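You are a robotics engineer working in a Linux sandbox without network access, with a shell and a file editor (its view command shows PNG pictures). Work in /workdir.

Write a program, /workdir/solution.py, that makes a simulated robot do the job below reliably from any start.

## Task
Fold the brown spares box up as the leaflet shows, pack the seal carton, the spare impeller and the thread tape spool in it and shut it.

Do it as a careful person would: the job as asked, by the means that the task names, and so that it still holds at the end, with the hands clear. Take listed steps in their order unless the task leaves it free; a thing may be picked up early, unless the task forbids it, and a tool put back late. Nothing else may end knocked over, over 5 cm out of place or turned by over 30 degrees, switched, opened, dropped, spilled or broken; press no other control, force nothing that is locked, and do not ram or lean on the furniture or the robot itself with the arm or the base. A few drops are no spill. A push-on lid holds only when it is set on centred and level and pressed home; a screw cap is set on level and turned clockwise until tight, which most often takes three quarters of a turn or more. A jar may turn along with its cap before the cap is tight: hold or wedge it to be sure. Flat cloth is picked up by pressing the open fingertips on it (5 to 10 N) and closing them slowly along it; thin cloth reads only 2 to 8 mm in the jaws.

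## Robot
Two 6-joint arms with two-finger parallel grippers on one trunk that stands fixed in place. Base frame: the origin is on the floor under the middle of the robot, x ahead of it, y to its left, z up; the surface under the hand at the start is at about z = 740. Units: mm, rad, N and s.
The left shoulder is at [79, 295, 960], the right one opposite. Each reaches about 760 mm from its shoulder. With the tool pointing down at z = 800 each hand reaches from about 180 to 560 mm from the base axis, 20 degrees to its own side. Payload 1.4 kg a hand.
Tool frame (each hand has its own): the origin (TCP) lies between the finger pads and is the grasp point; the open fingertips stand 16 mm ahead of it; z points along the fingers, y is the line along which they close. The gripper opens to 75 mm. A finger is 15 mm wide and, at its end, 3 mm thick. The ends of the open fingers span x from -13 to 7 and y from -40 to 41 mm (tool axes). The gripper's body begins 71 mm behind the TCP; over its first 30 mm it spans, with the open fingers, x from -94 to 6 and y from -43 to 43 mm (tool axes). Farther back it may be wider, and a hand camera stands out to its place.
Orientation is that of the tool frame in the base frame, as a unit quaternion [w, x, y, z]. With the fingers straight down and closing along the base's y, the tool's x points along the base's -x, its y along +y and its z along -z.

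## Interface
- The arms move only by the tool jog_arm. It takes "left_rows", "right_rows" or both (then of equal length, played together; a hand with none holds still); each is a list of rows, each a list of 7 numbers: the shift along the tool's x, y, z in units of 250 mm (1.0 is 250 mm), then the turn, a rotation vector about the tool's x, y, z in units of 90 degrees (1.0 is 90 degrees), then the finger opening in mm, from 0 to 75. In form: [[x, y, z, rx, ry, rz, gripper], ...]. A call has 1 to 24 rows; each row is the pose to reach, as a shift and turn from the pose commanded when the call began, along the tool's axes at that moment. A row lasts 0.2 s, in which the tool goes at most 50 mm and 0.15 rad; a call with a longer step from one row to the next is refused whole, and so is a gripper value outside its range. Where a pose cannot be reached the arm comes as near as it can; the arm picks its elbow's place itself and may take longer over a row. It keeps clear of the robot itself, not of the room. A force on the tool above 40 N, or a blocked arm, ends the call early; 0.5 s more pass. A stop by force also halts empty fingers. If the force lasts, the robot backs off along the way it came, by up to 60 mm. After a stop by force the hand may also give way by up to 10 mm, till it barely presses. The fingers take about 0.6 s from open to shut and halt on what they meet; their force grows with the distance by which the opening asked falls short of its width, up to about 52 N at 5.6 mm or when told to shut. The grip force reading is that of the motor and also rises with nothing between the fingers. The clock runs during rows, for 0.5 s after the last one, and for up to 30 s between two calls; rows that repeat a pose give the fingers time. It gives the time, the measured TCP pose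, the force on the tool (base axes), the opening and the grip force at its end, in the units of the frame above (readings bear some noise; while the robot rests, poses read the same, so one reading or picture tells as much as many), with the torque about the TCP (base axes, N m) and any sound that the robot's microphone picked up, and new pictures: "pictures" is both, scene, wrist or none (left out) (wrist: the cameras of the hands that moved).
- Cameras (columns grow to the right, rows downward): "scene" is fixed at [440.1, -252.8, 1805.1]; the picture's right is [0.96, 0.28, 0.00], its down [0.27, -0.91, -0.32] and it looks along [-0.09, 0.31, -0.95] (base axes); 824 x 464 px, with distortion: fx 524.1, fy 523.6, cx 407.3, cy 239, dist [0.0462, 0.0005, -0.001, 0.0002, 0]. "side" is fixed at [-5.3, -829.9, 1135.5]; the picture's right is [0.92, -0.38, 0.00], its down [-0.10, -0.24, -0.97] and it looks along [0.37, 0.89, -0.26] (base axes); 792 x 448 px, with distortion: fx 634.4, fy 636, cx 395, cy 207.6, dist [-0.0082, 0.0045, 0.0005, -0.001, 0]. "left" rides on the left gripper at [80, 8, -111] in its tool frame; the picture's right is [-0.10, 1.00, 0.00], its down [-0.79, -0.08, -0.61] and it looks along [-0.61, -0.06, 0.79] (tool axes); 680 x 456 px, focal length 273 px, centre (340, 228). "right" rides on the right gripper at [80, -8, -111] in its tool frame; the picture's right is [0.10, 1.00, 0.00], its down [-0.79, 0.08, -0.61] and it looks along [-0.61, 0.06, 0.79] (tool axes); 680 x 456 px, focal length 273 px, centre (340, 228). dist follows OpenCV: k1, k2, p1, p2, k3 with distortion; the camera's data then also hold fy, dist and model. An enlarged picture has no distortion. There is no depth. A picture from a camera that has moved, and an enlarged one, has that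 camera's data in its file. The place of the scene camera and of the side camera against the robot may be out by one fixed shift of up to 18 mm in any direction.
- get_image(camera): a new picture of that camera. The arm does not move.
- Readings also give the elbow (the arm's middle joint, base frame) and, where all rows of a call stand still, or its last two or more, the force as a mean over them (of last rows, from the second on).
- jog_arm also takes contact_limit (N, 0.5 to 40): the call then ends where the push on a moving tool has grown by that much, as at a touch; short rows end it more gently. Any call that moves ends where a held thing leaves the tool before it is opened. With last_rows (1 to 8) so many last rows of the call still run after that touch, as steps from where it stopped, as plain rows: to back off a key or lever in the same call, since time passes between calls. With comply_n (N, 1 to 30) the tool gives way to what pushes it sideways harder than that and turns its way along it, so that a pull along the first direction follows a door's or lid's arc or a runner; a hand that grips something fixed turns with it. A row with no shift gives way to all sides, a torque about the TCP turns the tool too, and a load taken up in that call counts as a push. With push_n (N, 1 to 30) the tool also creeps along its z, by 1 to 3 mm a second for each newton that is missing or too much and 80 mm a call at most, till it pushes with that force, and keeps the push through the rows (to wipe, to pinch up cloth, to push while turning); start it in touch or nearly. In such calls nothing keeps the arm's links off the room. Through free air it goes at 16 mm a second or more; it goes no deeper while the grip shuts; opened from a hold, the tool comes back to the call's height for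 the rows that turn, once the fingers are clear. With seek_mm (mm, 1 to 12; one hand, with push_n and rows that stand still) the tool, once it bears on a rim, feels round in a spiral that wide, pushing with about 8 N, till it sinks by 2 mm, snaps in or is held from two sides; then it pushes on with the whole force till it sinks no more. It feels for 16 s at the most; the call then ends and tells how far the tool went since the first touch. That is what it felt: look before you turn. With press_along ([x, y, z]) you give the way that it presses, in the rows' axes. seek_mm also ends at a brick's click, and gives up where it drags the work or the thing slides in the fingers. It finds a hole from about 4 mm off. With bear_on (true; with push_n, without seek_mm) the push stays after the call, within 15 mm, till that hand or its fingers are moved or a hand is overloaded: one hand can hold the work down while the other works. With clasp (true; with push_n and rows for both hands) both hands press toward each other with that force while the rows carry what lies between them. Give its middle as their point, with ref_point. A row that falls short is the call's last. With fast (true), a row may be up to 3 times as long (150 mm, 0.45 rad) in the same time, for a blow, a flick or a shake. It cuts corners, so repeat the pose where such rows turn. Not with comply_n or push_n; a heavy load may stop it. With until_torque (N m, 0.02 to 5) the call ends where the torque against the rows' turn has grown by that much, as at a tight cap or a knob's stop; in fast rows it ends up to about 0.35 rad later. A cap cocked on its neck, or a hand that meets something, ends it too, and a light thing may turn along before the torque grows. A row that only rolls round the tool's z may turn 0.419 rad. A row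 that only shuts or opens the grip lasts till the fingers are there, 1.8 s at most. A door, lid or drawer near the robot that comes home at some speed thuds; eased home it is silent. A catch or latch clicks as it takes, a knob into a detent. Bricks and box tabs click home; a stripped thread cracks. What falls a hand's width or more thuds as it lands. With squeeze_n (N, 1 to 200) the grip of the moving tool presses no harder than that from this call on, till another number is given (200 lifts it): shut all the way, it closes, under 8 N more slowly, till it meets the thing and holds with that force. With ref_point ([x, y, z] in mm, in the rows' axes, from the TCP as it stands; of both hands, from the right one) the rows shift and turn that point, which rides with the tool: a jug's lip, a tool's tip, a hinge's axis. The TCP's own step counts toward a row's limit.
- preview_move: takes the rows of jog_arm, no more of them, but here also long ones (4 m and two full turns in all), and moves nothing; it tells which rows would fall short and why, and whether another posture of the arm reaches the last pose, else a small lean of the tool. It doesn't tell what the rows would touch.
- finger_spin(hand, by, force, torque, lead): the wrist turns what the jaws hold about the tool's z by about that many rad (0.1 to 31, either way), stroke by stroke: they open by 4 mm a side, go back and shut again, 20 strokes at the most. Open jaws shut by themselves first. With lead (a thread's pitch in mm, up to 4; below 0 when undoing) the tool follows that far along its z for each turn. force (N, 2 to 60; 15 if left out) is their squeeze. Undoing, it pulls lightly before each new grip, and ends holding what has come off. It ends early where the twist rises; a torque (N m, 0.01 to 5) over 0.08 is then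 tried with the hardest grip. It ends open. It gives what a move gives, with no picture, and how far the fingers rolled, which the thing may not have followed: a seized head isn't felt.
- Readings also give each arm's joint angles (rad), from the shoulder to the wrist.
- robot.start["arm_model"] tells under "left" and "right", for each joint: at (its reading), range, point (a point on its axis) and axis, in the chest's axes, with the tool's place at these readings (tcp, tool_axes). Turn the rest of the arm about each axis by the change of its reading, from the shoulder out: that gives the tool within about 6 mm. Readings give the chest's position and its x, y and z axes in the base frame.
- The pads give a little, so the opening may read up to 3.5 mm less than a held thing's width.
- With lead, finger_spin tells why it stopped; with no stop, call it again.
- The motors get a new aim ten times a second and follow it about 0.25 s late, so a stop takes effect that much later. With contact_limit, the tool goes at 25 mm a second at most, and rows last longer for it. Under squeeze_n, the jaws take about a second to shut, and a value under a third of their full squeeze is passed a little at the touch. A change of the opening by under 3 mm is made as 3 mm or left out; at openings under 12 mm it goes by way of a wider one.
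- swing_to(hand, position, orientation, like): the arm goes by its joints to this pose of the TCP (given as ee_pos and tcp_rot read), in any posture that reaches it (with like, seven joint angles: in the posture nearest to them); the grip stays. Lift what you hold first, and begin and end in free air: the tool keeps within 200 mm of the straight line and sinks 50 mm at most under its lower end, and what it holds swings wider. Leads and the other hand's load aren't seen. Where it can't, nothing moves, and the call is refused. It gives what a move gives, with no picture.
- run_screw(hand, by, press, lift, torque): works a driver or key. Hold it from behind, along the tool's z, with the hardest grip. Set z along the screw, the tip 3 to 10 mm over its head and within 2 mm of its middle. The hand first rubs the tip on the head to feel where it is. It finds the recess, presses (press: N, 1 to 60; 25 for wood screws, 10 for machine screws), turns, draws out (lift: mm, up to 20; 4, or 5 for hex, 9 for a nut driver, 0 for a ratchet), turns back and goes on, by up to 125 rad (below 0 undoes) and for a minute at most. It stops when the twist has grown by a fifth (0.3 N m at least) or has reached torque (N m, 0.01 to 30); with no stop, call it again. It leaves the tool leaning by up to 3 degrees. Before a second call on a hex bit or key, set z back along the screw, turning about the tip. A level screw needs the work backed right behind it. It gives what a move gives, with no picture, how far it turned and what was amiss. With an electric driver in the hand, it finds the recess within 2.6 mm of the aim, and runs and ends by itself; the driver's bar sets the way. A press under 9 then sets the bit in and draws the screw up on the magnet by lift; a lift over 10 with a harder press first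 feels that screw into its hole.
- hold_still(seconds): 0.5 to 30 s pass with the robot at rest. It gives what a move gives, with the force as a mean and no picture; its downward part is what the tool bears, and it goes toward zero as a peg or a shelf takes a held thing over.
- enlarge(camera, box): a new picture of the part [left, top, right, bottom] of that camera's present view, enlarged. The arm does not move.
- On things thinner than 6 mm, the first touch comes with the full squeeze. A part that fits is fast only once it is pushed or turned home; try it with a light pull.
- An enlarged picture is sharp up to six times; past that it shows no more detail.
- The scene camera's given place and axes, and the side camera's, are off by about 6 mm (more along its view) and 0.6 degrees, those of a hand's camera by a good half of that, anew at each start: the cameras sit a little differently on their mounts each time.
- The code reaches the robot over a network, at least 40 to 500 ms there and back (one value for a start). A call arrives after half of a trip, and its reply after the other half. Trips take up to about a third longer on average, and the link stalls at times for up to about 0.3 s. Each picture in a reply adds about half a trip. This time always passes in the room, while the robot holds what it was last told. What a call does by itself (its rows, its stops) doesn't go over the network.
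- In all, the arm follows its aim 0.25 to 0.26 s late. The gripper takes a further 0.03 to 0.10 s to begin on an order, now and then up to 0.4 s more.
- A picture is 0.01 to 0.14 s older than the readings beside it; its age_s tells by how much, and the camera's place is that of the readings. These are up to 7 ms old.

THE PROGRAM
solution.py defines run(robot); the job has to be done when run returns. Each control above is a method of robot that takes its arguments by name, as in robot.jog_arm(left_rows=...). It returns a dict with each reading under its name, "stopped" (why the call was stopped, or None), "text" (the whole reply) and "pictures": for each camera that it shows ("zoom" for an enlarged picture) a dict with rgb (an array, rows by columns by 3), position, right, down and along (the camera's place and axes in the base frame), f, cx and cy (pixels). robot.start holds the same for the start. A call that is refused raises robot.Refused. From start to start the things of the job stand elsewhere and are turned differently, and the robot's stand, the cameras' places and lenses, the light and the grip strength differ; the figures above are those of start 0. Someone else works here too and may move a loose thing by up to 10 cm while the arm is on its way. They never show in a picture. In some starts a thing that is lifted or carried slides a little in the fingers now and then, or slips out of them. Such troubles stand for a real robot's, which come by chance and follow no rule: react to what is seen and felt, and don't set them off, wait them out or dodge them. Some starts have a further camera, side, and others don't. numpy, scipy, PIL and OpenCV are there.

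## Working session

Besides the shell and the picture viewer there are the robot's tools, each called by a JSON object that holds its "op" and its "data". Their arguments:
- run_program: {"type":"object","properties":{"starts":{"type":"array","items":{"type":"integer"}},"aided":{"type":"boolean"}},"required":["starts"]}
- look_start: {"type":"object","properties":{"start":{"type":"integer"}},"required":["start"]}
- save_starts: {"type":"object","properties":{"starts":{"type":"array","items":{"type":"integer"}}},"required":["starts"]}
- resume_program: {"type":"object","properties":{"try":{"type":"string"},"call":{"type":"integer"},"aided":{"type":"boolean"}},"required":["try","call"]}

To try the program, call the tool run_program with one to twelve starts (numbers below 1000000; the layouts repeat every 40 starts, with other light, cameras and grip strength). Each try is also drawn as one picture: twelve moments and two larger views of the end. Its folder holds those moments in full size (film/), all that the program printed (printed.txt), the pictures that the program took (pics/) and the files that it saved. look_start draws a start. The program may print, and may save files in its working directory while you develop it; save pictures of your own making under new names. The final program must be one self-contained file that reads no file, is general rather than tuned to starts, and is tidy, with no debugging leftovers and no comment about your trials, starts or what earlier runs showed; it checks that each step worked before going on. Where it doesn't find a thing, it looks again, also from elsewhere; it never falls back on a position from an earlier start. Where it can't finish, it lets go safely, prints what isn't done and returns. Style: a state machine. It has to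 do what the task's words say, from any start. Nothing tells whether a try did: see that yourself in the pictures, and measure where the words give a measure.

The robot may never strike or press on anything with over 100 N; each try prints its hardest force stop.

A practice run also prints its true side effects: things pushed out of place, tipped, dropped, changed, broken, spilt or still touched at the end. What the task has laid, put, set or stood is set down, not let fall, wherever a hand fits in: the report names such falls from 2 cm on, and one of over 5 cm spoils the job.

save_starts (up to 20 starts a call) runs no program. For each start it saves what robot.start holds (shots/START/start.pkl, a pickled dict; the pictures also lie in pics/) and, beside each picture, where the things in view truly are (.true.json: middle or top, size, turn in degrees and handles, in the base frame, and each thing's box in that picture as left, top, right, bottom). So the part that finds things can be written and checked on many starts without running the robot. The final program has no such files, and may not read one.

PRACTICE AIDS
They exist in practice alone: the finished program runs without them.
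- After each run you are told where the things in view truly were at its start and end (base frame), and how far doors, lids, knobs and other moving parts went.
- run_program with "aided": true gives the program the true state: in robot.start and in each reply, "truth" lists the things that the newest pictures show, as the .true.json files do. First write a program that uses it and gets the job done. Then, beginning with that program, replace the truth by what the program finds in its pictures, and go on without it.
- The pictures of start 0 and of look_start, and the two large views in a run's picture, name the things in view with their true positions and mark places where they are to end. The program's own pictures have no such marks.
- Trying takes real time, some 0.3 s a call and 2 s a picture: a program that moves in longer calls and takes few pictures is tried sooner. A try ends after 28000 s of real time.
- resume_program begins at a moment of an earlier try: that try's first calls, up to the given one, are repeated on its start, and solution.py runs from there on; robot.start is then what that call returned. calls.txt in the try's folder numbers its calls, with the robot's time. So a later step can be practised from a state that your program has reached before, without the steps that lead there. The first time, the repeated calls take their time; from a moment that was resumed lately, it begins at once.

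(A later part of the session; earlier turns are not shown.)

```bash
cd /workdir && sed -n 857,1230p job.py
```

```text
class Folder:
    """The steps that are done on the box."""

    def __init__(self, rig, scout):
        self.rig, self.belief, self.scout, self.planner = rig, rig.belief, scout, Planner(rig, scout)
        self.carrier = Carrier(rig, scout)
        self.outcomes = ()
        self.tight = []     # sides that may be in a wing's way
        self.reseated = Counter()
        self.lid_went_down = False

    def note(self, *args, **options):
        pass

    def leg(self, pose, **options):
        R, t = self.belief.box()
        return dict(tip=R @ pose[0] + t, R=R @ pose[1], **options)

    def local(self, point):
        R, t = self.belief.box()
        return (point - t) @ R

    def miss(self, hand, pose):
        """How far the fingertips are from a pose, in the box frame."""
        return self.local(self.rig.tip(hand)[0]) - pose[0]

    def insist(self, hand, pose, direction):
        """Pushes harder along a direction of the box frame while a crease holds the fingertips back; gives by how much."""
        force, extra = self.rig.arms[hand].force, 0
        for _ in range(4):
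            short = -self.miss(hand, pose) @ direction
            if short < 1.5 or extra > 3.5:
                break
            extra = min(extra + .3 + .2 * short, 4)
            self.rig.move(hand, dict(force=force + extra * self.belief.box()[0] @ direction, rows=2), dict())
        return extra

    def approach(self, hand, pose, grip):
        """Goes to a pose by the box and looks at it from there."""
        self.rig.travel(hand, **self.leg(pose), grip=grip)
        before = self.belief.x[Belief.BOX].copy()
        self.check(hand)
        if np.linalg.norm(self.planner.change(before, self.belief.x[Belief.BOX]) * Planner.LEVER) > 22:
            raise Trouble('the box has been moved')

    def check(self, hand, guesses=({},)):
        if not self.belief.explain([self.rig.glance(hand)], guesses):
            raise Trouble('the box does not look as expected')

    def has_card(self, hand):
        if self.rig.arms[hand].gap > 4:     # the jaws may be late
            self.rig.move(hand, dict(grip=0, rows=4))
        return 1 < self.rig.arms[hand].gap < 5

    def prepare(self, ways, holding=()):
        """Chooses how to do a step, having first slid the box to where it can be done."""
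        planner, self.outcomes = self.planner, ()
        planner.chosen, planner.barred = [], []
        wanted, all_ways, holding = len(holding), planner.clear_of_box(ways), planner.clear_of_box(holding)
        if not all_ways or wanted and not holding:
            raise Trouble('the box leaves the hand no room')
        planner.pair(all_ways, holding)
        for count in range(18):
            self.scout.spot_parts(self.rig.overview())
            planner.map_room()
            ways = planner.surest(all_ways, holding) if count % 6 == 0 else ways
            here, margins = self.belief.x[Belief.BOX], (.07, .14, .22) if count else (.12,)
            choice = next(filter(None, (planner.at(here, ways, holding, margin) for margin in margins)), None)
            if choice:
                self.note('plan', choice[0], choice[1].label, choice[2] and choice[2].label)
                self.rig.park(other(choice[0]))
                self.outcomes = choice[1].outcomes
                planner.chosen = [(hand, way) for hand, way in zip((choice[0], other(choice[0])), choice[1:]) if way]
                return choice
            route = planner.station(ways, holding, .22) or planner.station(ways, holding, .14)
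            if not route and self.carrier.clear_away():
                continue
            route = route or planner.station(ways, holding, .09)
            if route and (slide := planner.carrier(route)):
                self.slide(*slide)
                planner.barred = []
            elif not route and planner.failed:
                planner.failed = []
            elif not route:
                break
        raise Trouble('there is no place at which the hands reach the box')

    def slide(self, goal, hand, way):
        """Slides the box over the bench: by a standing side, or under two fingertips while it is flat."""
        rig, by_side = self.rig, isinstance(way, Grasp)
        self.note('slide', hand, way.label, goal[:2], deg(goal[2]))
        self.rig.park(other(hand))
        if by_side:
            self.approach(hand, way.pose(40), way.GAP)
            if self.belief.angles()[way.name] < 45:
                raise Trouble('the side lies too low to slide the box by')
            way.angles[way.name] = 87 if way.angles['F'] > 80 else min(self.belief.angles()[way.name] + way.rise, 87)
            rig.move(hand, self.leg(way.pose(), step=10), dict(grip=0, rows=5))
            if not self.has_card(hand):
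                raise Trouble('the side is not between the fingers')
        else:
            self.hold(hand, way, 5)
        rows, path = [], self.planner.path(goal)
        force = 0 * Z if by_side else 2 * unit([*(path[-1] - path[0])[:2], 0]) - 5 * Z
        for place in path[1:]:
            self.belief.x[Belief.BOX] = place
            rows += rig.line(hand, **self.leg(way.pose()), force=force)
        rig.play(hand, rows)
        if by_side:
            rig.move(hand, dict(rows=2), dict(grip=way.GAP - 6, rows=4), self.leg(way.pose(45)), dict(grip=75, rows=2))
            self.belief.box_nudged(way.rise / 2, way.rise / 8)
        else:
            rig.move(hand, dict(rows=2), dict(force=-2 * Z, rows=4))
            self.let_go(hand, way)
        self.measure(hand)

    def ease_out(self, name):
        hand, way, _ = self.prepare(handles([name], self.belief.angles()))
        self.slide(self.belief.x[Belief.BOX].copy(), hand, way)

    def hold(self, hand, way, press=12):
        self.approach(hand, way.pose(30), way.GAP)
        self.rig.move(hand, self.leg(way.pose(6)), self.leg(way.pose(-2), step=3))
        self.rig.move(hand, self.leg(way.pose(), force=-press * Z))
        self.belief.box_nudged(4, 1)

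    def let_go(self, hand, way):
        self.rig.move(hand, dict(force=0 * Z), self.leg(way.pose(30)))
        self.belief.box_nudged(3, 1)

    def measure(self, hand, spread=8, otherwise=(), **expected):
        """Looks how far the creases stand after a step that may also have nudged the box."""
        self.belief.expect(spread, **expected)
        self.belief.box_nudged()
        self.check(hand, [{}, *otherwise])
        self.note(' seen', {n: f'{self.belief.angles()[n]:.0f}+-{self.belief.spread(n):.1f}' for n in expected}, truth=True)

    def pinch(self, hand, way):
        """Lifts the edge of a flat panel so that it stays off the bench."""
        rig, arm, width, tilt = self.rig, self.rig.arms[hand], way.width, -4
        gap = width + 7
        middle = width + 4.5 - gap / 2

        def tilting_moment():
            moment = arm.moment - np.cross(TIP * arm.pose[1][:, 2] / 1000, arm.felt)
            return -moment @ self.belief.box()[0] @ way.axis

        def rolled(tilt):
            pose = way.pose(middle - gap / 2, 3, tilt, -gap / 2)
            return self.leg(pose, force=-7 / max(np.hypot(*pose[1][:2, 2]), .44) * Z, point=-way.outer * gap / 2 * Y)

        self.approach(hand, way.pose(middle, 30, tilt), 75)
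        rig.move(hand, self.leg(way.pose(middle, 8, tilt), grip=gap, rows=3), self.leg(way.pose(middle, -1.5, tilt), step=3))
        rig.move(hand, self.leg(way.pose(middle, 1, tilt), force=-16 * Z))
        for count in range(16):     # until both fingertips bear
            outer_bears = tilting_moment() <= -.004 * gap
            if count and not outer_bears:
                break
            tilt += .5 if outer_bears else -2
            rig.move(hand, self.leg(way.pose(middle, 1, tilt), rows=2))
        moments = [tilting_moment()]  # dev
        tilt -= .5 * (tilting_moment() > .1)
        rig.move(hand, self.leg(way.pose(middle, 1, tilt), rows=2))
        moments += [tilting_moment()]  # dev
        rig.move(hand, dict(grip=width - 10, rows=8), squeeze_n=9 * arm.eased)      # less than makes the inner finger slide
        moments += [tilting_moment()]  # dev
        gap, middle = arm.gap, (self.local(rig.tip(hand)[0]) - way.origin) @ way.out - 2
        gaps, level = [gap], tilt  # dev
        for goal, step in ((6, 1.2), (20, 3), (32, 3), (Pinch.TILT, 4)):
            if arm.gap < width - 8:
                break
            rig.move(hand, *map(rolled, between(tilt, goal, step)))
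            tilt = goal
            gaps.append(arm.gap)  # dev
        else:
            rig.dwell(6)
        self.note('pinched', way.label[1:3], way.name, level, count, round(arm.eased, 2), *moments, gaps, truth=True)
        if tilt > 20:
            rig.move(hand, *map(rolled, between(tilt, 20, 5)))
        arm.grip = arm.gap
        rig.move(hand, dict(grip=75, force=0 * Z, rows=3), self.leg(way.pose(middle - gap / 2, 25, min(tilt, 15), -37)),
                 self.leg(way.pose(5, 45, 5, -37)), squeeze_n=200)
        likely = np.interp(tilt, [20, 32, Pinch.TILT], [0, 7, 18])
        self.measure(hand, 5, [{way.name: 18 * (likely < 10)}], **{way.name: likely})

    def scoop(self, hand, way):
        """Gets the outer finger under a lifted edge and shuts the jaws; gives how far from the crease the tips are."""
        rig, tilt, angle = self.rig, way.SCOOP, self.belief.angles()[way.name]
        edge_x, edge_w = way.width * cos(angle), way.width * sin(angle)
        depth = min((edge_w - 5) / cos(tilt), 20)
        x, w, radius = edge_x + depth * sin(tilt), edge_w - depth * cos(tilt), way.width - depth

        def outer_tip(x, w, **options):
            return self.leg(way.pose(x, w, tilt, 16), **options)

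        self.approach(hand, way.pose(x + 22, edge_w + 20, tilt, 16), 32)
        rig.move(hand, outer_tip(x + 10, w + 4, step=8), outer_tip(x + 6, w, step=4))
        rig.settle(hand, 1.5)
        rig.move(hand, outer_tip(x - 1, w, step=3))
        rig.settle(hand)
        rig.move(hand, dict(grip=4, rows=4), dict(), squeeze_n=10)
        rig.move(hand, self.leg(way.polar(radius - 1, 90 + tilt), step=4), dict(grip=0), dict(rows=2), squeeze_n=200)
        return radius

    def swing(self, hand, way):
        """Takes a lifted panel by its faces and bends it so far that it stays nearly upright."""
        rig, radius = self.rig, self.scoop(hand, way)
        top = way.top if way.width - radius > 10 else 75       # a shallow hold only serves to raise the edge further
        angle, held = 90 + way.SCOOP, self.has_card(hand)
        if held:
            rig.move(hand, *[self.leg(way.polar(radius, a), force=-np.interp(a, [100, 130], [3, 6]) * Z)
                             for a in between(angle, top, 4)])
            rig.dwell(12 if top > 120 else 5)
            self.note(' held', way.width - radius, hand=hand, truth=True)
            angle = max(springs_back_to(top), angle)
            rig.move(hand, *[self.leg(way.polar(radius, a), force=0 * Z) for a in between(top, angle, 4)])
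        rig.move(hand, dict(grip=24, rows=4), self.leg(way.polar(way.width + 15, angle)), self.leg(way.viewing(), grip=75))
        if held and top == way.FULL:      # the ears have rubbed on the walls beside them
            self.belief.expect(4, **{way.name + ear: -11 for ear in 'FB'})
        self.measure(hand, 6, [{way.name: a} for a in (0, 20, 40, 62)], **{way.name: springs_back_to(top) if held else 20})
        return held and top == way.top and (top == way.FULL or self.belief.angles()[way.name] > springs_back_to(top) - 8)

    def lift_edge(self, hand, way):
        for _ in range(6):
            if way.width * sin(self.belief.angles()[way.name]) > 12.5:
                return
            self.pinch(hand, way)
        raise Trouble(f'the edge of panel {way.name} does not come up')

    def stand(self, names):
        """Stands up whichever of these sides is handiest; the first one may only be raised enough to turn the box by."""
        angles, tops = self.belief.angles(), [Swing.FULL] + [Swing.PART] * (not self.planner.standing_sides())
        hand, way, _ = self.prepare([(Swing if angles[name] > 17 else Stand)(name, side, lean, top) for name in names
                                     for side in (1, -1) for lean in (-12, 0, 12, 25, 35) for top in tops])
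        for _ in range(3):
            self.lift_edge(hand, way)
            if self.swing(hand, way):
                return
            if self.belief.angles()[way.name] < 20:     # the finger has pushed at the edge instead of getting under it
                self.pinch(hand, way)

    def lift_inner_wall(self):
        hand, way, _ = self.prepare([Pinch('I', side, lean) for side in (1, -1) for lean in (-12, 0, 12, 25, 35)])
        self.lift_edge(hand, way)

    def turn_an_ear(self, names):
        angles = self.belief.angles()
        spots = [150, 205] + ([-85, -150] if angles['I'] < 5 else [100])
        hand, way, hold = self.prepare([EarTurn(name, angles, flip, lean) for name in names for flip in (1, -1)
                                        for lean in (-12, 0, 12)], holds(*spots))
        self.rig.park(hand)
        self.hold(other(hand), hold)
        self.turn_ear(hand, way)
        self.let_go(other(hand), hold)

    def turn_ear(self, hand, way):
        rig, side = self.rig, way.name[0]
        self.approach(hand, way.first(40), 62)
        way.angles = self.belief.angles()
        start, rest = way.start(), springs_back_to(way.TOP)
        rig.move(hand, self.leg(way.first(), step=10), dict(grip=0, rows=7))
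        rig.move(hand, self.leg(way.at(start), rows=2), *[self.leg(way.at(a)) for a in between(start, way.TOP, 5)])
        self.rig.dwell(12)
        self.note(' turned', hand=hand, truth=True)
        blocked = np.linalg.norm(self.miss(hand, way.at(way.TOP))) > 6
        rig.move(hand, *[self.leg(way.at(a)) for a in between(way.TOP, rest, 5)])
        rig.move(hand, dict(grip=24, rows=4), self.leg(way.at(rest, 40)), dict(grip=75, rows=2))
        self.measure(hand, 3, **{way.name: rest - 15 * blocked, side: way.SIDE})
        if blocked:
            self.planner.note_failure()

    def raise_wall(self, hand, way):
        rig, radius, inward = self.rig, self.scoop(hand, way.inner), self.belief.box()[0] @ Y
        if not self.has_card(hand):
            raise Trouble('the inner wall is not between the fingers')
        rig.move(hand, *[self.leg(way.by_inner_wall(*k[:2], radius), force=k[2] * inward - k[3] * Z) for k in filled_in(way.RISE, 5)])
        self.note(' rise', hand=hand, truth=True)
        self.insist(hand, way.by_inner_wall(*way.RISE[-1, :2], radius), Y)
        rig.dwell(7)
        self.note(' risen', hand=hand, truth=True)
        rig.move(hand, dict(force=0 * Z, rows=3), *[self.leg(way.by_inner_wall(wall, 20, radius)) for wall in between(85, way.RAISED, 6)])
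        rig.move(hand, dict(grip=30, rows=4), self.leg(way.by_inner_wall(way.RAISED, 20, 72), step=12),
                 self.leg(way.deep(way.RAISED, way.FLAT, 80), grip=75, rows=3))
        self.belief.expect(1.5, T=2)
        self.measure(hand, 5, F=way.RAISED, I=26)

    def break_top(self, hand, way):
        """With the jaws nearly in line with the wall, their depth does not hang on how the creases stand."""
        rig, wall, Rb = self.rig, np.clip(self.belief.angles()['F'], 45, 58), self.belief.box()[0]
        self.approach(hand, way.deep(wall, way.FLAT, 80), 75)
        pose, deeper = way.deep(wall, way.FLAT), 0
        for count in range(4):      # the closing jaws may ride up on the bent inner wall
            rig.move(hand, dict(grip=30 if count else 75, rows=3), self.leg(way.deep(wall, way.FLAT, -deeper), step=10))
            rig.settle(hand)
            rig.move(hand, dict(grip=4, rows=8), dict(rows=2), dict(grip=0), dict(rows=2))
            short = -self.miss(hand, pose) @ pose[1][:, 2]
            self.note(' deep', deeper, short, self.miss(hand, pose), hand=hand, truth=True)
            if -1 < short < 1.5:
                break
            deeper = np.clip(deeper + .6 * (short - .3), -3, 4)

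        def legs(*path):
            return [self.leg(way.deep(w, t), force=outward * Rb @ (sin(w) * way.out - cos(w) * Z) - down * Z)
                    for w, t, outward, down in filled_in(path, 10)]

        broken, steep = (way.LOW, way.TOP, 6, 0), (*way.AGAIN, -3, 3)
        rig.move(hand, *legs((wall, way.FLAT, 2, 0), ((wall + way.LOW) / 2, 55, 6, 0), broken))
        if np.linalg.norm(self.miss(hand, way.deep(way.LOW, way.TOP))) > 25:
            raise Trouble('the top of the front wall does not bend')
        rig.dwell(10)
        self.note(' top', hand=hand, truth=True)
        rig.move(hand, *legs(broken, (60, 60, -3, 1.5), steep))     # a push on a wall that leans far out would tip the box
        self.insist(hand, way.deep(*way.AGAIN), Y)
        rig.dwell(9)
        self.note(' again', hand=hand, truth=True)
        rig.move(hand, *legs(steep, (way.RAISED, 55, 0, 0)), dict(grip=36, rows=4), self.leg(way.deep(way.RAISED, 60, 80)),
                 dict(grip=75, rows=2))
        self.measure(hand, 5, F=way.RAISED, T=52, I=15)

    def tuck(self, hand, way):
        """Rolls the inner wall over and squeezes it against the front wall until its tabs click into their slots."""
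        rig, self.rig.clicks = self.rig, 0
        self.approach(hand, way.behind(self.belief.angles()['F'], 10, 60), 75)
        wall, inward = self.belief.angles()['F'], self.belief.box()[0] @ Y
        rig.move(hand, self.leg(way.behind(wall, 10), step=10))
        rig.settle(hand, 2)
        rig.move(hand, self.leg(way.behind(wall), step=4), *[
            self.leg(way.behind(a), force=min(1 + (a - wall) / 10, way.TUCK[0, 3]) * inward) for a in between(wall, 90, 5)])
        stiff = 1 + self.insist(hand, way.behind(90), Y) / way.TUCK[0, 3]
        self.note(' up', stiff, self.miss(hand, way.behind(90)), hand=hand, truth=True)
        for stage in zip(way.TUCK, way.TUCK[1:]):
            rig.move(hand, *[self.leg(way.astride(*k[:3]), grip=k[2], force=stiff * (k[3] * inward - k[4] * Z)) for k in filled_in(stage, 6)])
        self.note(' roll', self.miss(hand, way.astride(*way.TUCK[-1, :3])), hand=hand, truth=True)
        if np.linalg.norm(self.miss(hand, way.astride(*way.TUCK[-1, :3]))) > 20:
            raise Trouble('the inner wall does not roll over')
        self.clamp(hand, way)

    def clamp(self, hand, way):
        """Squeezes the inner wall over its slots. A light hold, pressed down, then slips and drags the tabs in."""
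        rig = self.rig
        rig.move(hand, self.leg(way.astride(9, 0, 12), grip=12, force=0 * Z, rows=10), dict(rows=2))
        self.note(' clamp', hand=hand, truth=True)
        for squeeze in (12, 18):
            if rig.clicks:
                break
            rig.move(hand, dict(grip=15, rows=3), self.leg(way.astride(16, 0, 12), rows=3), squeeze_n=200)
            rig.move(hand, dict(grip=0, rows=7), squeeze_n=squeeze)
            for push in (16, 22, 26, 29, 32):
                if not rig.clicks:
                    rig.move(hand, dict(force=-push * Z), dict(rows=4))
            self.note(' drag', squeeze, rig.arms[hand].force[2], hand=hand, truth=True)
            rig.move(hand, dict(force=0 * Z))
        rig.move(hand, self.leg(way.pose(-3.5, 12, 0), grip=40 if rig.clicks else 75, rows=5), self.leg(way.pose(-3.5, 80, 0), step=10),
                 dict(grip=75, rows=2), squeeze_n=200)
        self.measure(hand, 1 if rig.clicks else 8, way.outcomes[-5:], **way.LOCKED)

    def roll(self):
        hand, way, hold = self.prepare([Roll(side, lean) for side in (1, -1) for lean in (0, 10)], holds(100, 150))
        self.rig.park(hand)
        self.hold(other(hand), hold)
        if self.belief.angles()['T'] < 35 and self.belief.angles()['F'] < 12:
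            self.raise_wall(hand, way)
        if self.belief.angles()['T'] < 35 and self.belief.angles()['F'] > 12:
            self.break_top(hand, way)
        if self.belief.angles()['T'] > 35 and self.belief.angles()['F'] < 75:
            self.tuck(hand, way)
        if self.belief.angles()['F'] > 75 and not self.rig.clicks:
            self.approach(hand, way.pose(-3.5, 80, 0), 75)
            self.rig.move(hand, self.leg(way.pose(-3.5, 9, 0), grip=36, step=10))
            self.clamp(hand, way)
        self.let_go(other(hand), hold)

    def grasp_wall(self, hand, way, press=5):
        self.approach(hand, way.pose(45), way.GAP)
```

```bash
cd /workdir && sed -n 1439,1591p job.py; ls runs/124_start346 runs/124_start366; for s in 346 366; do ls runs/124_start$s/pics | tail -32 | grep png | tr '\n' ' '; echo; done; cat mm.py
```

```text
class State(Enum):
    SURVEY = 'finding the blank and the parts'
    SIDES = 'standing the sides up'
    BACK_EARS = 'turning the back ears in'
    FRONT_EARS = 'turning the front ears in'
    FRONT_WALL = 'rolling the front wall over the ears'
    BACK_WALL = 'raising the back wall'
    WINGS = 'folding the wings and the flap'
    PACK = 'packing the parts'
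    SHUT = 'shutting the lid'
    RECOVER = 'letting go and looking anew'
    DONE = 'done'


class Job:
    """Each state checks whether its step is done and passes on, or else has a go at it and stays."""

    GOES = 20       # in any one state

    def __init__(self, robot):
        self.rig = Rig(robot)
        self.belief, self.scout = self.rig.belief, Scout(self.rig)
        self.folder = Folder(self.rig, self.scout)
        self.state = self.interrupted = State.SURVEY
        self.goes, self.doubts = Counter(), []

    @property
    def troubles(self):
        """What a step may raise; a picture that makes no sense may also upset the reckoning."""
        return Trouble, self.rig.robot.Refused, ArithmeticError, LookupError, ValueError, cv2.error

    def run(self):
        while self.state is not State.DONE:
            self.goes[self.state] += 1
            if self.goes[self.state] > self.GOES * (2 if self.state is State.RECOVER else 1):
                return self.give_up()
            try:
                self.state = getattr(self, self.state.name.lower())()
            except self.troubles as trouble:
                print(f'While {self.state.value}: {trouble}.')
                if self.state is not State.RECOVER:
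                    self.interrupted = self.state
                    self.folder.planner.note_failure()
                self.state = State.RECOVER
        print('; '.join(['The box is folded, packed and shut', *self.doubts]) + '.')

    def short_of(self, **angles):
        return [name for name, angle in angles.items() if self.belief.angles()[name] < angle]

    def survey(self):
        self.scout.survey()
        return State.SIDES

    def sides(self):
        names = self.short_of(L=83, R=83)
        if not names:
            return State.BACK_EARS
        self.folder.stand(names)
        return State.SIDES

    def back_ears(self):
        names = self.short_of(LB=76, RB=76)
        if not names:
            return State.FRONT_EARS
        self.folder.turn_an_ear(names)
        return State.BACK_EARS

    def front_ears(self):
        names = self.short_of(LF=76, RF=76)
        if not names:
            return State.FRONT_WALL
        if len(names) == 2 and self.short_of(I=13):     # later the ears would be in the hand's way
            self.folder.lift_inner_wall()
        else:
            self.folder.turn_an_ear(names)
        return State.FRONT_EARS

    def front_wall(self):
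        if self.short_of(F=82) or not self.rig.clicks and self.goes[State.FRONT_WALL] <= self.GOES // 2:
            self.folder.roll()
            return State.FRONT_WALL
        if not self.rig.clicks:
            self.doubts.append('the front wall stays up, but its tabs were not heard to click home')
        self.belief.expect(.5, **Roll.LOCKED, L=89.7, R=89.7, LF=89.6, RF=89.6)
        return State.BACK_WALL

    def back_wall(self):
        if self.short_of(base=12):
            self.belief.expect(.1, base=0)
            if not self.short_of(B=28):
                return State.WINGS
        self.folder.raise_back_wall()
        return State.BACK_WALL

    def wings(self):
        names = self.short_of(LW=82, RW=82) or self.short_of(flap=62)
        if not names:
            return State.PACK
        self.folder.fold_one(names)
        return State.WINGS

    def pack(self):
        for part in self.scout.parts:
            self.scout.locate(part)
            if part.spot is None:
                self.folder.pack(part)
                return State.PACK
        self.scout.count_packed()
        if any(part.spot is None for part in self.scout.parts):
            return State.PACK
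        for part in self.scout.parts:
            if part.in_the_way() and self.folder.reseated[part] < 3:
                self.folder.reseat(part)
                return State.PACK
        return State.SHUT

    def shut(self):
        if self.folder.tight:
            self.folder.ease_out(self.folder.tight.pop())
            return State.SHUT
        if self.short_of(B=78, lid=74):
            self.folder.shut()
            return State.SHUT
        if self.short_of(B=83, lid=88) or not self.folder.lid_went_down:
            self.folder.shut_fully()
            return State.SHUT
        for hand in HANDS:
            self.rig.park(hand)
        return State.DONE

    def let_go(self):
        last = self.rig.last_moved
        for hand in (last, other(last)):
            self.rig.back_off(hand)
        for hand in (last, other(last)):
            self.rig.park(hand)

    def recover(self):
        self.let_go()
        if self.interrupted is not State.SURVEY:
            self.scout.look_round(self.folder.outcomes)
        return self.interrupted

    def give_up(self):
        with suppress(*self.troubles):
            self.let_go()
        steps = list(State)[:-2]
        first = steps.index(self.interrupted if self.state is State.RECOVER else self.state)
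        print('Not done:', '; '.join(state.value for state in steps[first:]))


def run(robot):
    Job(robot).run()
runs/124_start346:
calls.txt
film
film.png
pics
printed.txt
solution.py

runs/124_start366:
calls.txt
film
film.png
pics
printed.txt
solution.py
556_right.png 574_right.png 575_scene.png 579_right.png 583_right.png 589_right.png 604_right.png 608_left.png 609_scene.png 610_scene.png 614_right.png 618_right.png 619_scene.png 624_right.png 628_left.png 649_left.png 
577_right.png 592_right.png 593_scene.png 598_left.png 602_left.png 606_left.png 622_left.png 625_left.png 626_scene.png 627_scene.png 629_left.png 633_left.png 634_scene.png 638_right.png 642_left.png 663_left.png 
import sys,glob,cv2,numpy as np
d=glob.glob('runs/'+sys.argv[1])[0]; ims=[]
for n in sys.argv[2:]:
    f=glob.glob(f'{d}/pics/{n}_*.png')[0]; i=cv2.resize(cv2.imread(f),(510,342),interpolation=cv2.INTER_AREA); cv2.putText(i,f.split('/')[-1][:-4],(3,14),0,.5,(0,255,255)); ims.append(i)
while len(ims)%3: ims.append(0*ims[0])
cv2.imwrite('m.png',np.vstack([np.hstack(ims[i:i+3]) for i in range(0,len(ims),3)]))
```

```bash
cd /workdir && python mm.py 124_start346 604 608 614 618 624 628 && cp m.png m1.png && python mm.py 124_start366 622 625 629 633 638 642 && python -c "
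import cv2,numpy as np
cv2.imwrite('m.png',np.vstack([cv2.imread('m1.png'),cv2.imread('m.png')]))"; cat runs/124_start344/printed.txt; sed -n 325,435p runs/124_start344/calls.txt | cut -c1-170
```

```text
While rolling the front wall over the ears: the inner wall does not roll over.
Not done: rolling the front wall over the ears; raising the back wall; folding the wings and the flap; packing the parts; shutting the lid
325 841.6 s hold_still
326 846.6 s jog_arm
327 846.6 s get_image
328 850.7 s jog_arm
329 850.7 s get_image
330 852.9 s jog_arm
331 856.1 s jog_arm
332 857.8 s jog_arm
333 859.7 s jog_arm
334 861.5 s jog_arm
335 863.2 s jog_arm
336 865.0 s jog_arm
337 867.4 s jog_arm
338 869.5 s jog_arm
339 871.5 s jog_arm
340 873.7 s jog_arm
341 878.2 s jog_arm
342 883.7 s jog_arm
343 887.8 s jog_arm
344 887.9 s get_image
345 893.1 s jog_arm
346 893.2 s get_image
347 898.3 s jog_arm
348 903.8 s jog_arm
349 904.8 s jog_arm
350 904.9 s get_image
351 908.7 s get_image
352 914.5 s jog_arm
353 915.5 s jog_arm
354 920.9 s jog_arm
355 921.9 s jog_arm
356 921.9 s get_image
357 923.8 s jog_arm
358 924.9 s jog_arm
359 928.7 s jog_arm
360 928.8 s get_image
361 930.8 s jog_arm
362 934.0 s jog_arm
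363 935.7 s jog_arm
364 937.5 s jog_arm
365 939.3 s jog_arm
366 941.1 s jog_arm
367 942.9 s jog_arm
368 946.3 s jog_arm
369 947.5 s jog_arm
370 948.2 s jog_arm
371 954.8 s jog_arm
372 957.0 s jog_arm
373 959.1 s jog_arm
374 960.9 s jog_arm
375 962.5 s jog_arm
376 964.0 s jog_arm
377 965.6 s jog_arm
378 967.8 s jog_arm
379 970.0 s jog_arm
380 972.4 s jog_arm
381 974.6 s jog_arm
382 976.3 s jog_arm
383 977.9 s jog_arm
384 979.5 s jog_arm
385 981.0 s jog_arm
386 983.2 s jog_arm
387 986.6 s jog_arm
388 986.6 s get_image
389 988.8 s jog_arm
390 989.0 s get_image
391 990.2 s swing_to
392 995.8 s jog_arm
393 996.8 s jog_arm
394 997.5 s swing_to
395 1002.8 s jog_arm
396 1008.2 s jog_arm
397 1009.2 s jog_arm
398 1009.3 s get_image
399 1011.1 s jog_arm
400 1012.3 s jog_arm
401 1016.1 s jog_arm
402 1016.2 s get_image
403 1018.4 s jog_arm
404 1021.4 s jog_arm
405 1023.1 s jog_arm
406 1025.0 s jog_arm
407 1026.8 s jog_arm
408 1029.0 s jog_arm
409 1031.3 s jog_arm
410 1034.4 s jog_arm
411 1035.5 s jog_arm
412 1036.3 s jog_arm
413 1038.0 s jog_arm
414 1040.3 s jog_arm
415 1042.4 s jog_arm
416 1044.2 s jog_arm
417 1045.8 s jog_arm
418 1047.3 s jog_arm
419 1048.9 s jog_arm
420 1051.0 s jog_arm
421 1053.5 s jog_arm
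422 1055.6 s jog_arm
423 1057.8 s jog_arm
424 1059.5 s jog_arm
425 1061.1 s jog_arm
426 1062.7 s jog_arm
427 1064.2 s jog_arm
428 1066.7 s jog_arm
429 1070.0 s jog_arm
430 1070.1 s get_image
431 1072.4 s jog_arm
432 1072.5 s get_image
433 1073.8 s swing_to
434 1079.2 s jog_arm
435 1080.2 s jog_arm
```

View /workdir/m.png

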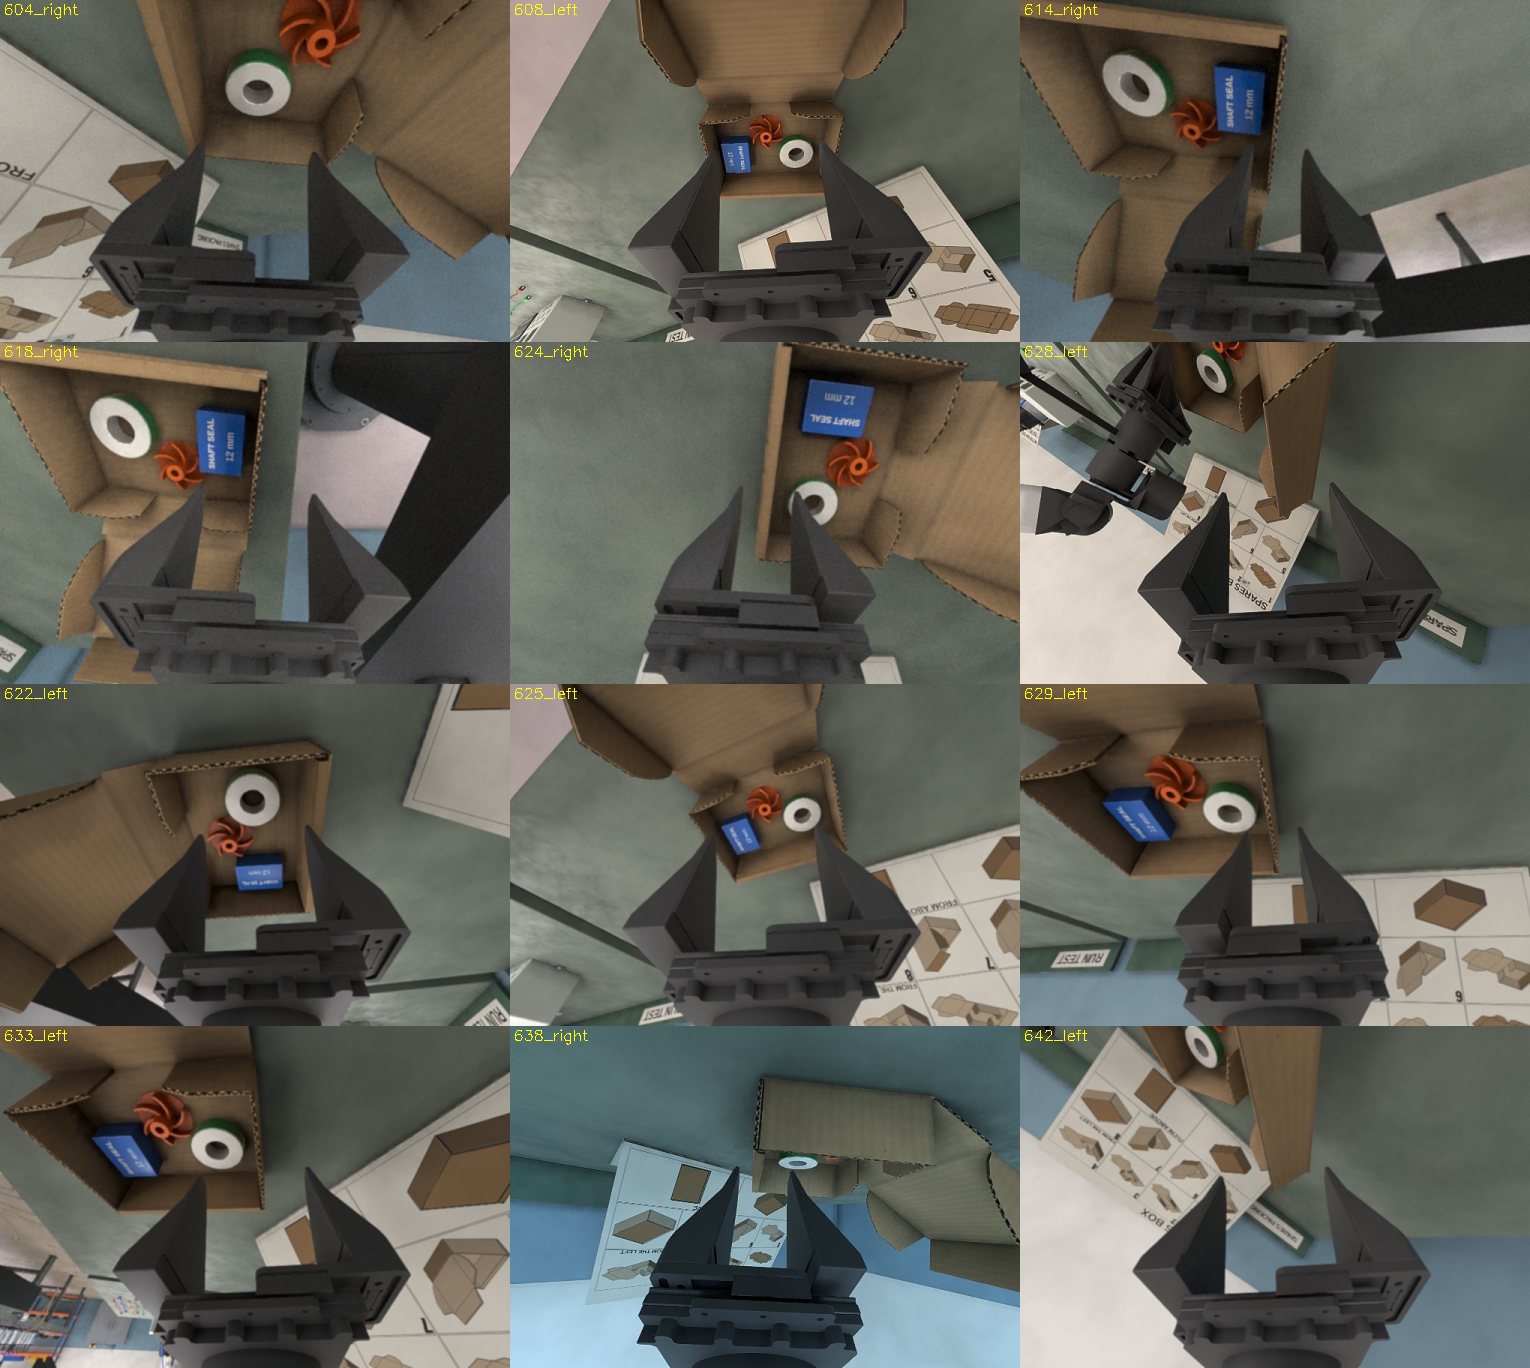

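```bash
cd /workdir; cp sv.py sv_25.py; cp job.py job_26.py; cp core.py core_24.py; cat jd.py; cat stub.py; grep -h " deep\| top\| again" runs/117_start3*/printed.txt | cut -c1-220 | head -60
```

```text
import sys; sys.path.insert(0,'/workdir')
from dev import *
import job,time
from job import *
def hook(J,d):
    def note(*a,hand=None,truth=False):
        if a==('SAVE',):
            if DUMP[0]: d.save(); print('SAVE',J.rig.robot.n)
            return
        t=' '.join(str(round(x,2) if isinstance(x,float) else x) for x in a)
        d.say(t,hand) if truth and d.aided else print(t)
    Folder.note=Carrier.note=staticmethod(note)
def start(robot,name=None,aided=True,dump=True):
    """name: pickle file of a saved Job"""
    DUMP[0]=dump and type(robot).__name__!='Fake'
    if name is None: J=Job(Count(robot)); extra=None
    else:
        J,n,extra=pickle.load(open(name if '/' in name else glob.glob(f'/workdir/runs/{name[:3]}_start{name.split("_")[1]}/s{name.split("_")[2]}.pkl')[0],'rb')); J.rig.robot=Count(robot,n)
        B=J.belief
        if len(B.x)==59: B.x=np.insert(B.x,45,0); B.P=np.insert(np.insert(B.P,45,0,0),45,0,1); B.P[45,45]=.01
        if type(robot).__name__=='Fake':
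            for h,a in J.rig.arms.items(): robot.cmd[h]=a.command; robot.q[h]=a.q; robot.g[h]=a.gap
    for k in('chosen','failed','barred'): J.folder.planner.__dict__.setdefault(k,[])
    J.__dict__.setdefault('doubts',[]); J.folder.__dict__.setdefault('reseated',Counter()); J.folder.__dict__.setdefault('lid_went_down',False)
    d=Dev(J.rig,aided and 'truth' in robot.start); hook(J,d)
    if extra: d.ang={**extra[0],**d.ang}; d.th={**extra[1],**d.th}; d.said=extra[2]
    def save():
        r=J.rig; rob=r.robot; r.robot=None; r.reply={k:v for k,v in r.reply.items() if k!='pictures'}; p=J.folder.planner; keep=p.field,p.things; p.field=p.things=p.grid=None
        pickle.dump((J,rob.n,(d.ang,d.th,d.said)),open(f's{rob.n}.pkl','wb')); r.robot=rob; p.field,p.things=keep
    for st in State:
        def wrap(fn,st=st):
            def g(self):
                b=self.belief.x[Belief.BOX]; print(f'== {st.name} call {self.rig.robot.n} t={self.rig.reply["time"]:.0f} box ({b[0]:.0f},{b[1]:.0f},{deg(b[2]):.0f})')
                if DUMP[0]: self.goes[st]-=1; save(); self.goes[st]+=1
                if STOP[0] and STOP[0](self): raise Halt
                try: return fn(self)
                except (ArithmeticError,LookupError,ValueError,cv2.error):
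                    import traceback; print('CRASH',traceback.format_exc()); raise
            g.orig=fn; return g
        k=st.name.lower()
        if hasattr(Job,k): fn=getattr(Job,k); setattr(Job,k,wrap(getattr(fn,'orig',fn)))
    d.save=save
    return J,d
STOP=[None]
class Halt(Exception): pass
def go(J):
    if type(J.rig.robot.robot).__name__=='Fake':
        try: J.run()
        except Halt: print('halted')
        return
    import contextlib,traceback
    with open('log.txt','w',buffering=1) as f,contextlib.redirect_stdout(f):
        try: J.run()
        except Halt: print('halted')
        except Exception: print('CRASH',traceback.format_exc())
    L=open('log.txt').read().split('\n')
    print('\n'.join(l[:110] for l in L if l.startswith(('While','Not done','The box is','CRASH')))[-700:])
import sys; sys.path.insert(0,'/workdir')
from jd import *
def run(robot):
    J,d=start(robot); J.GOES=14
    go(J)
```

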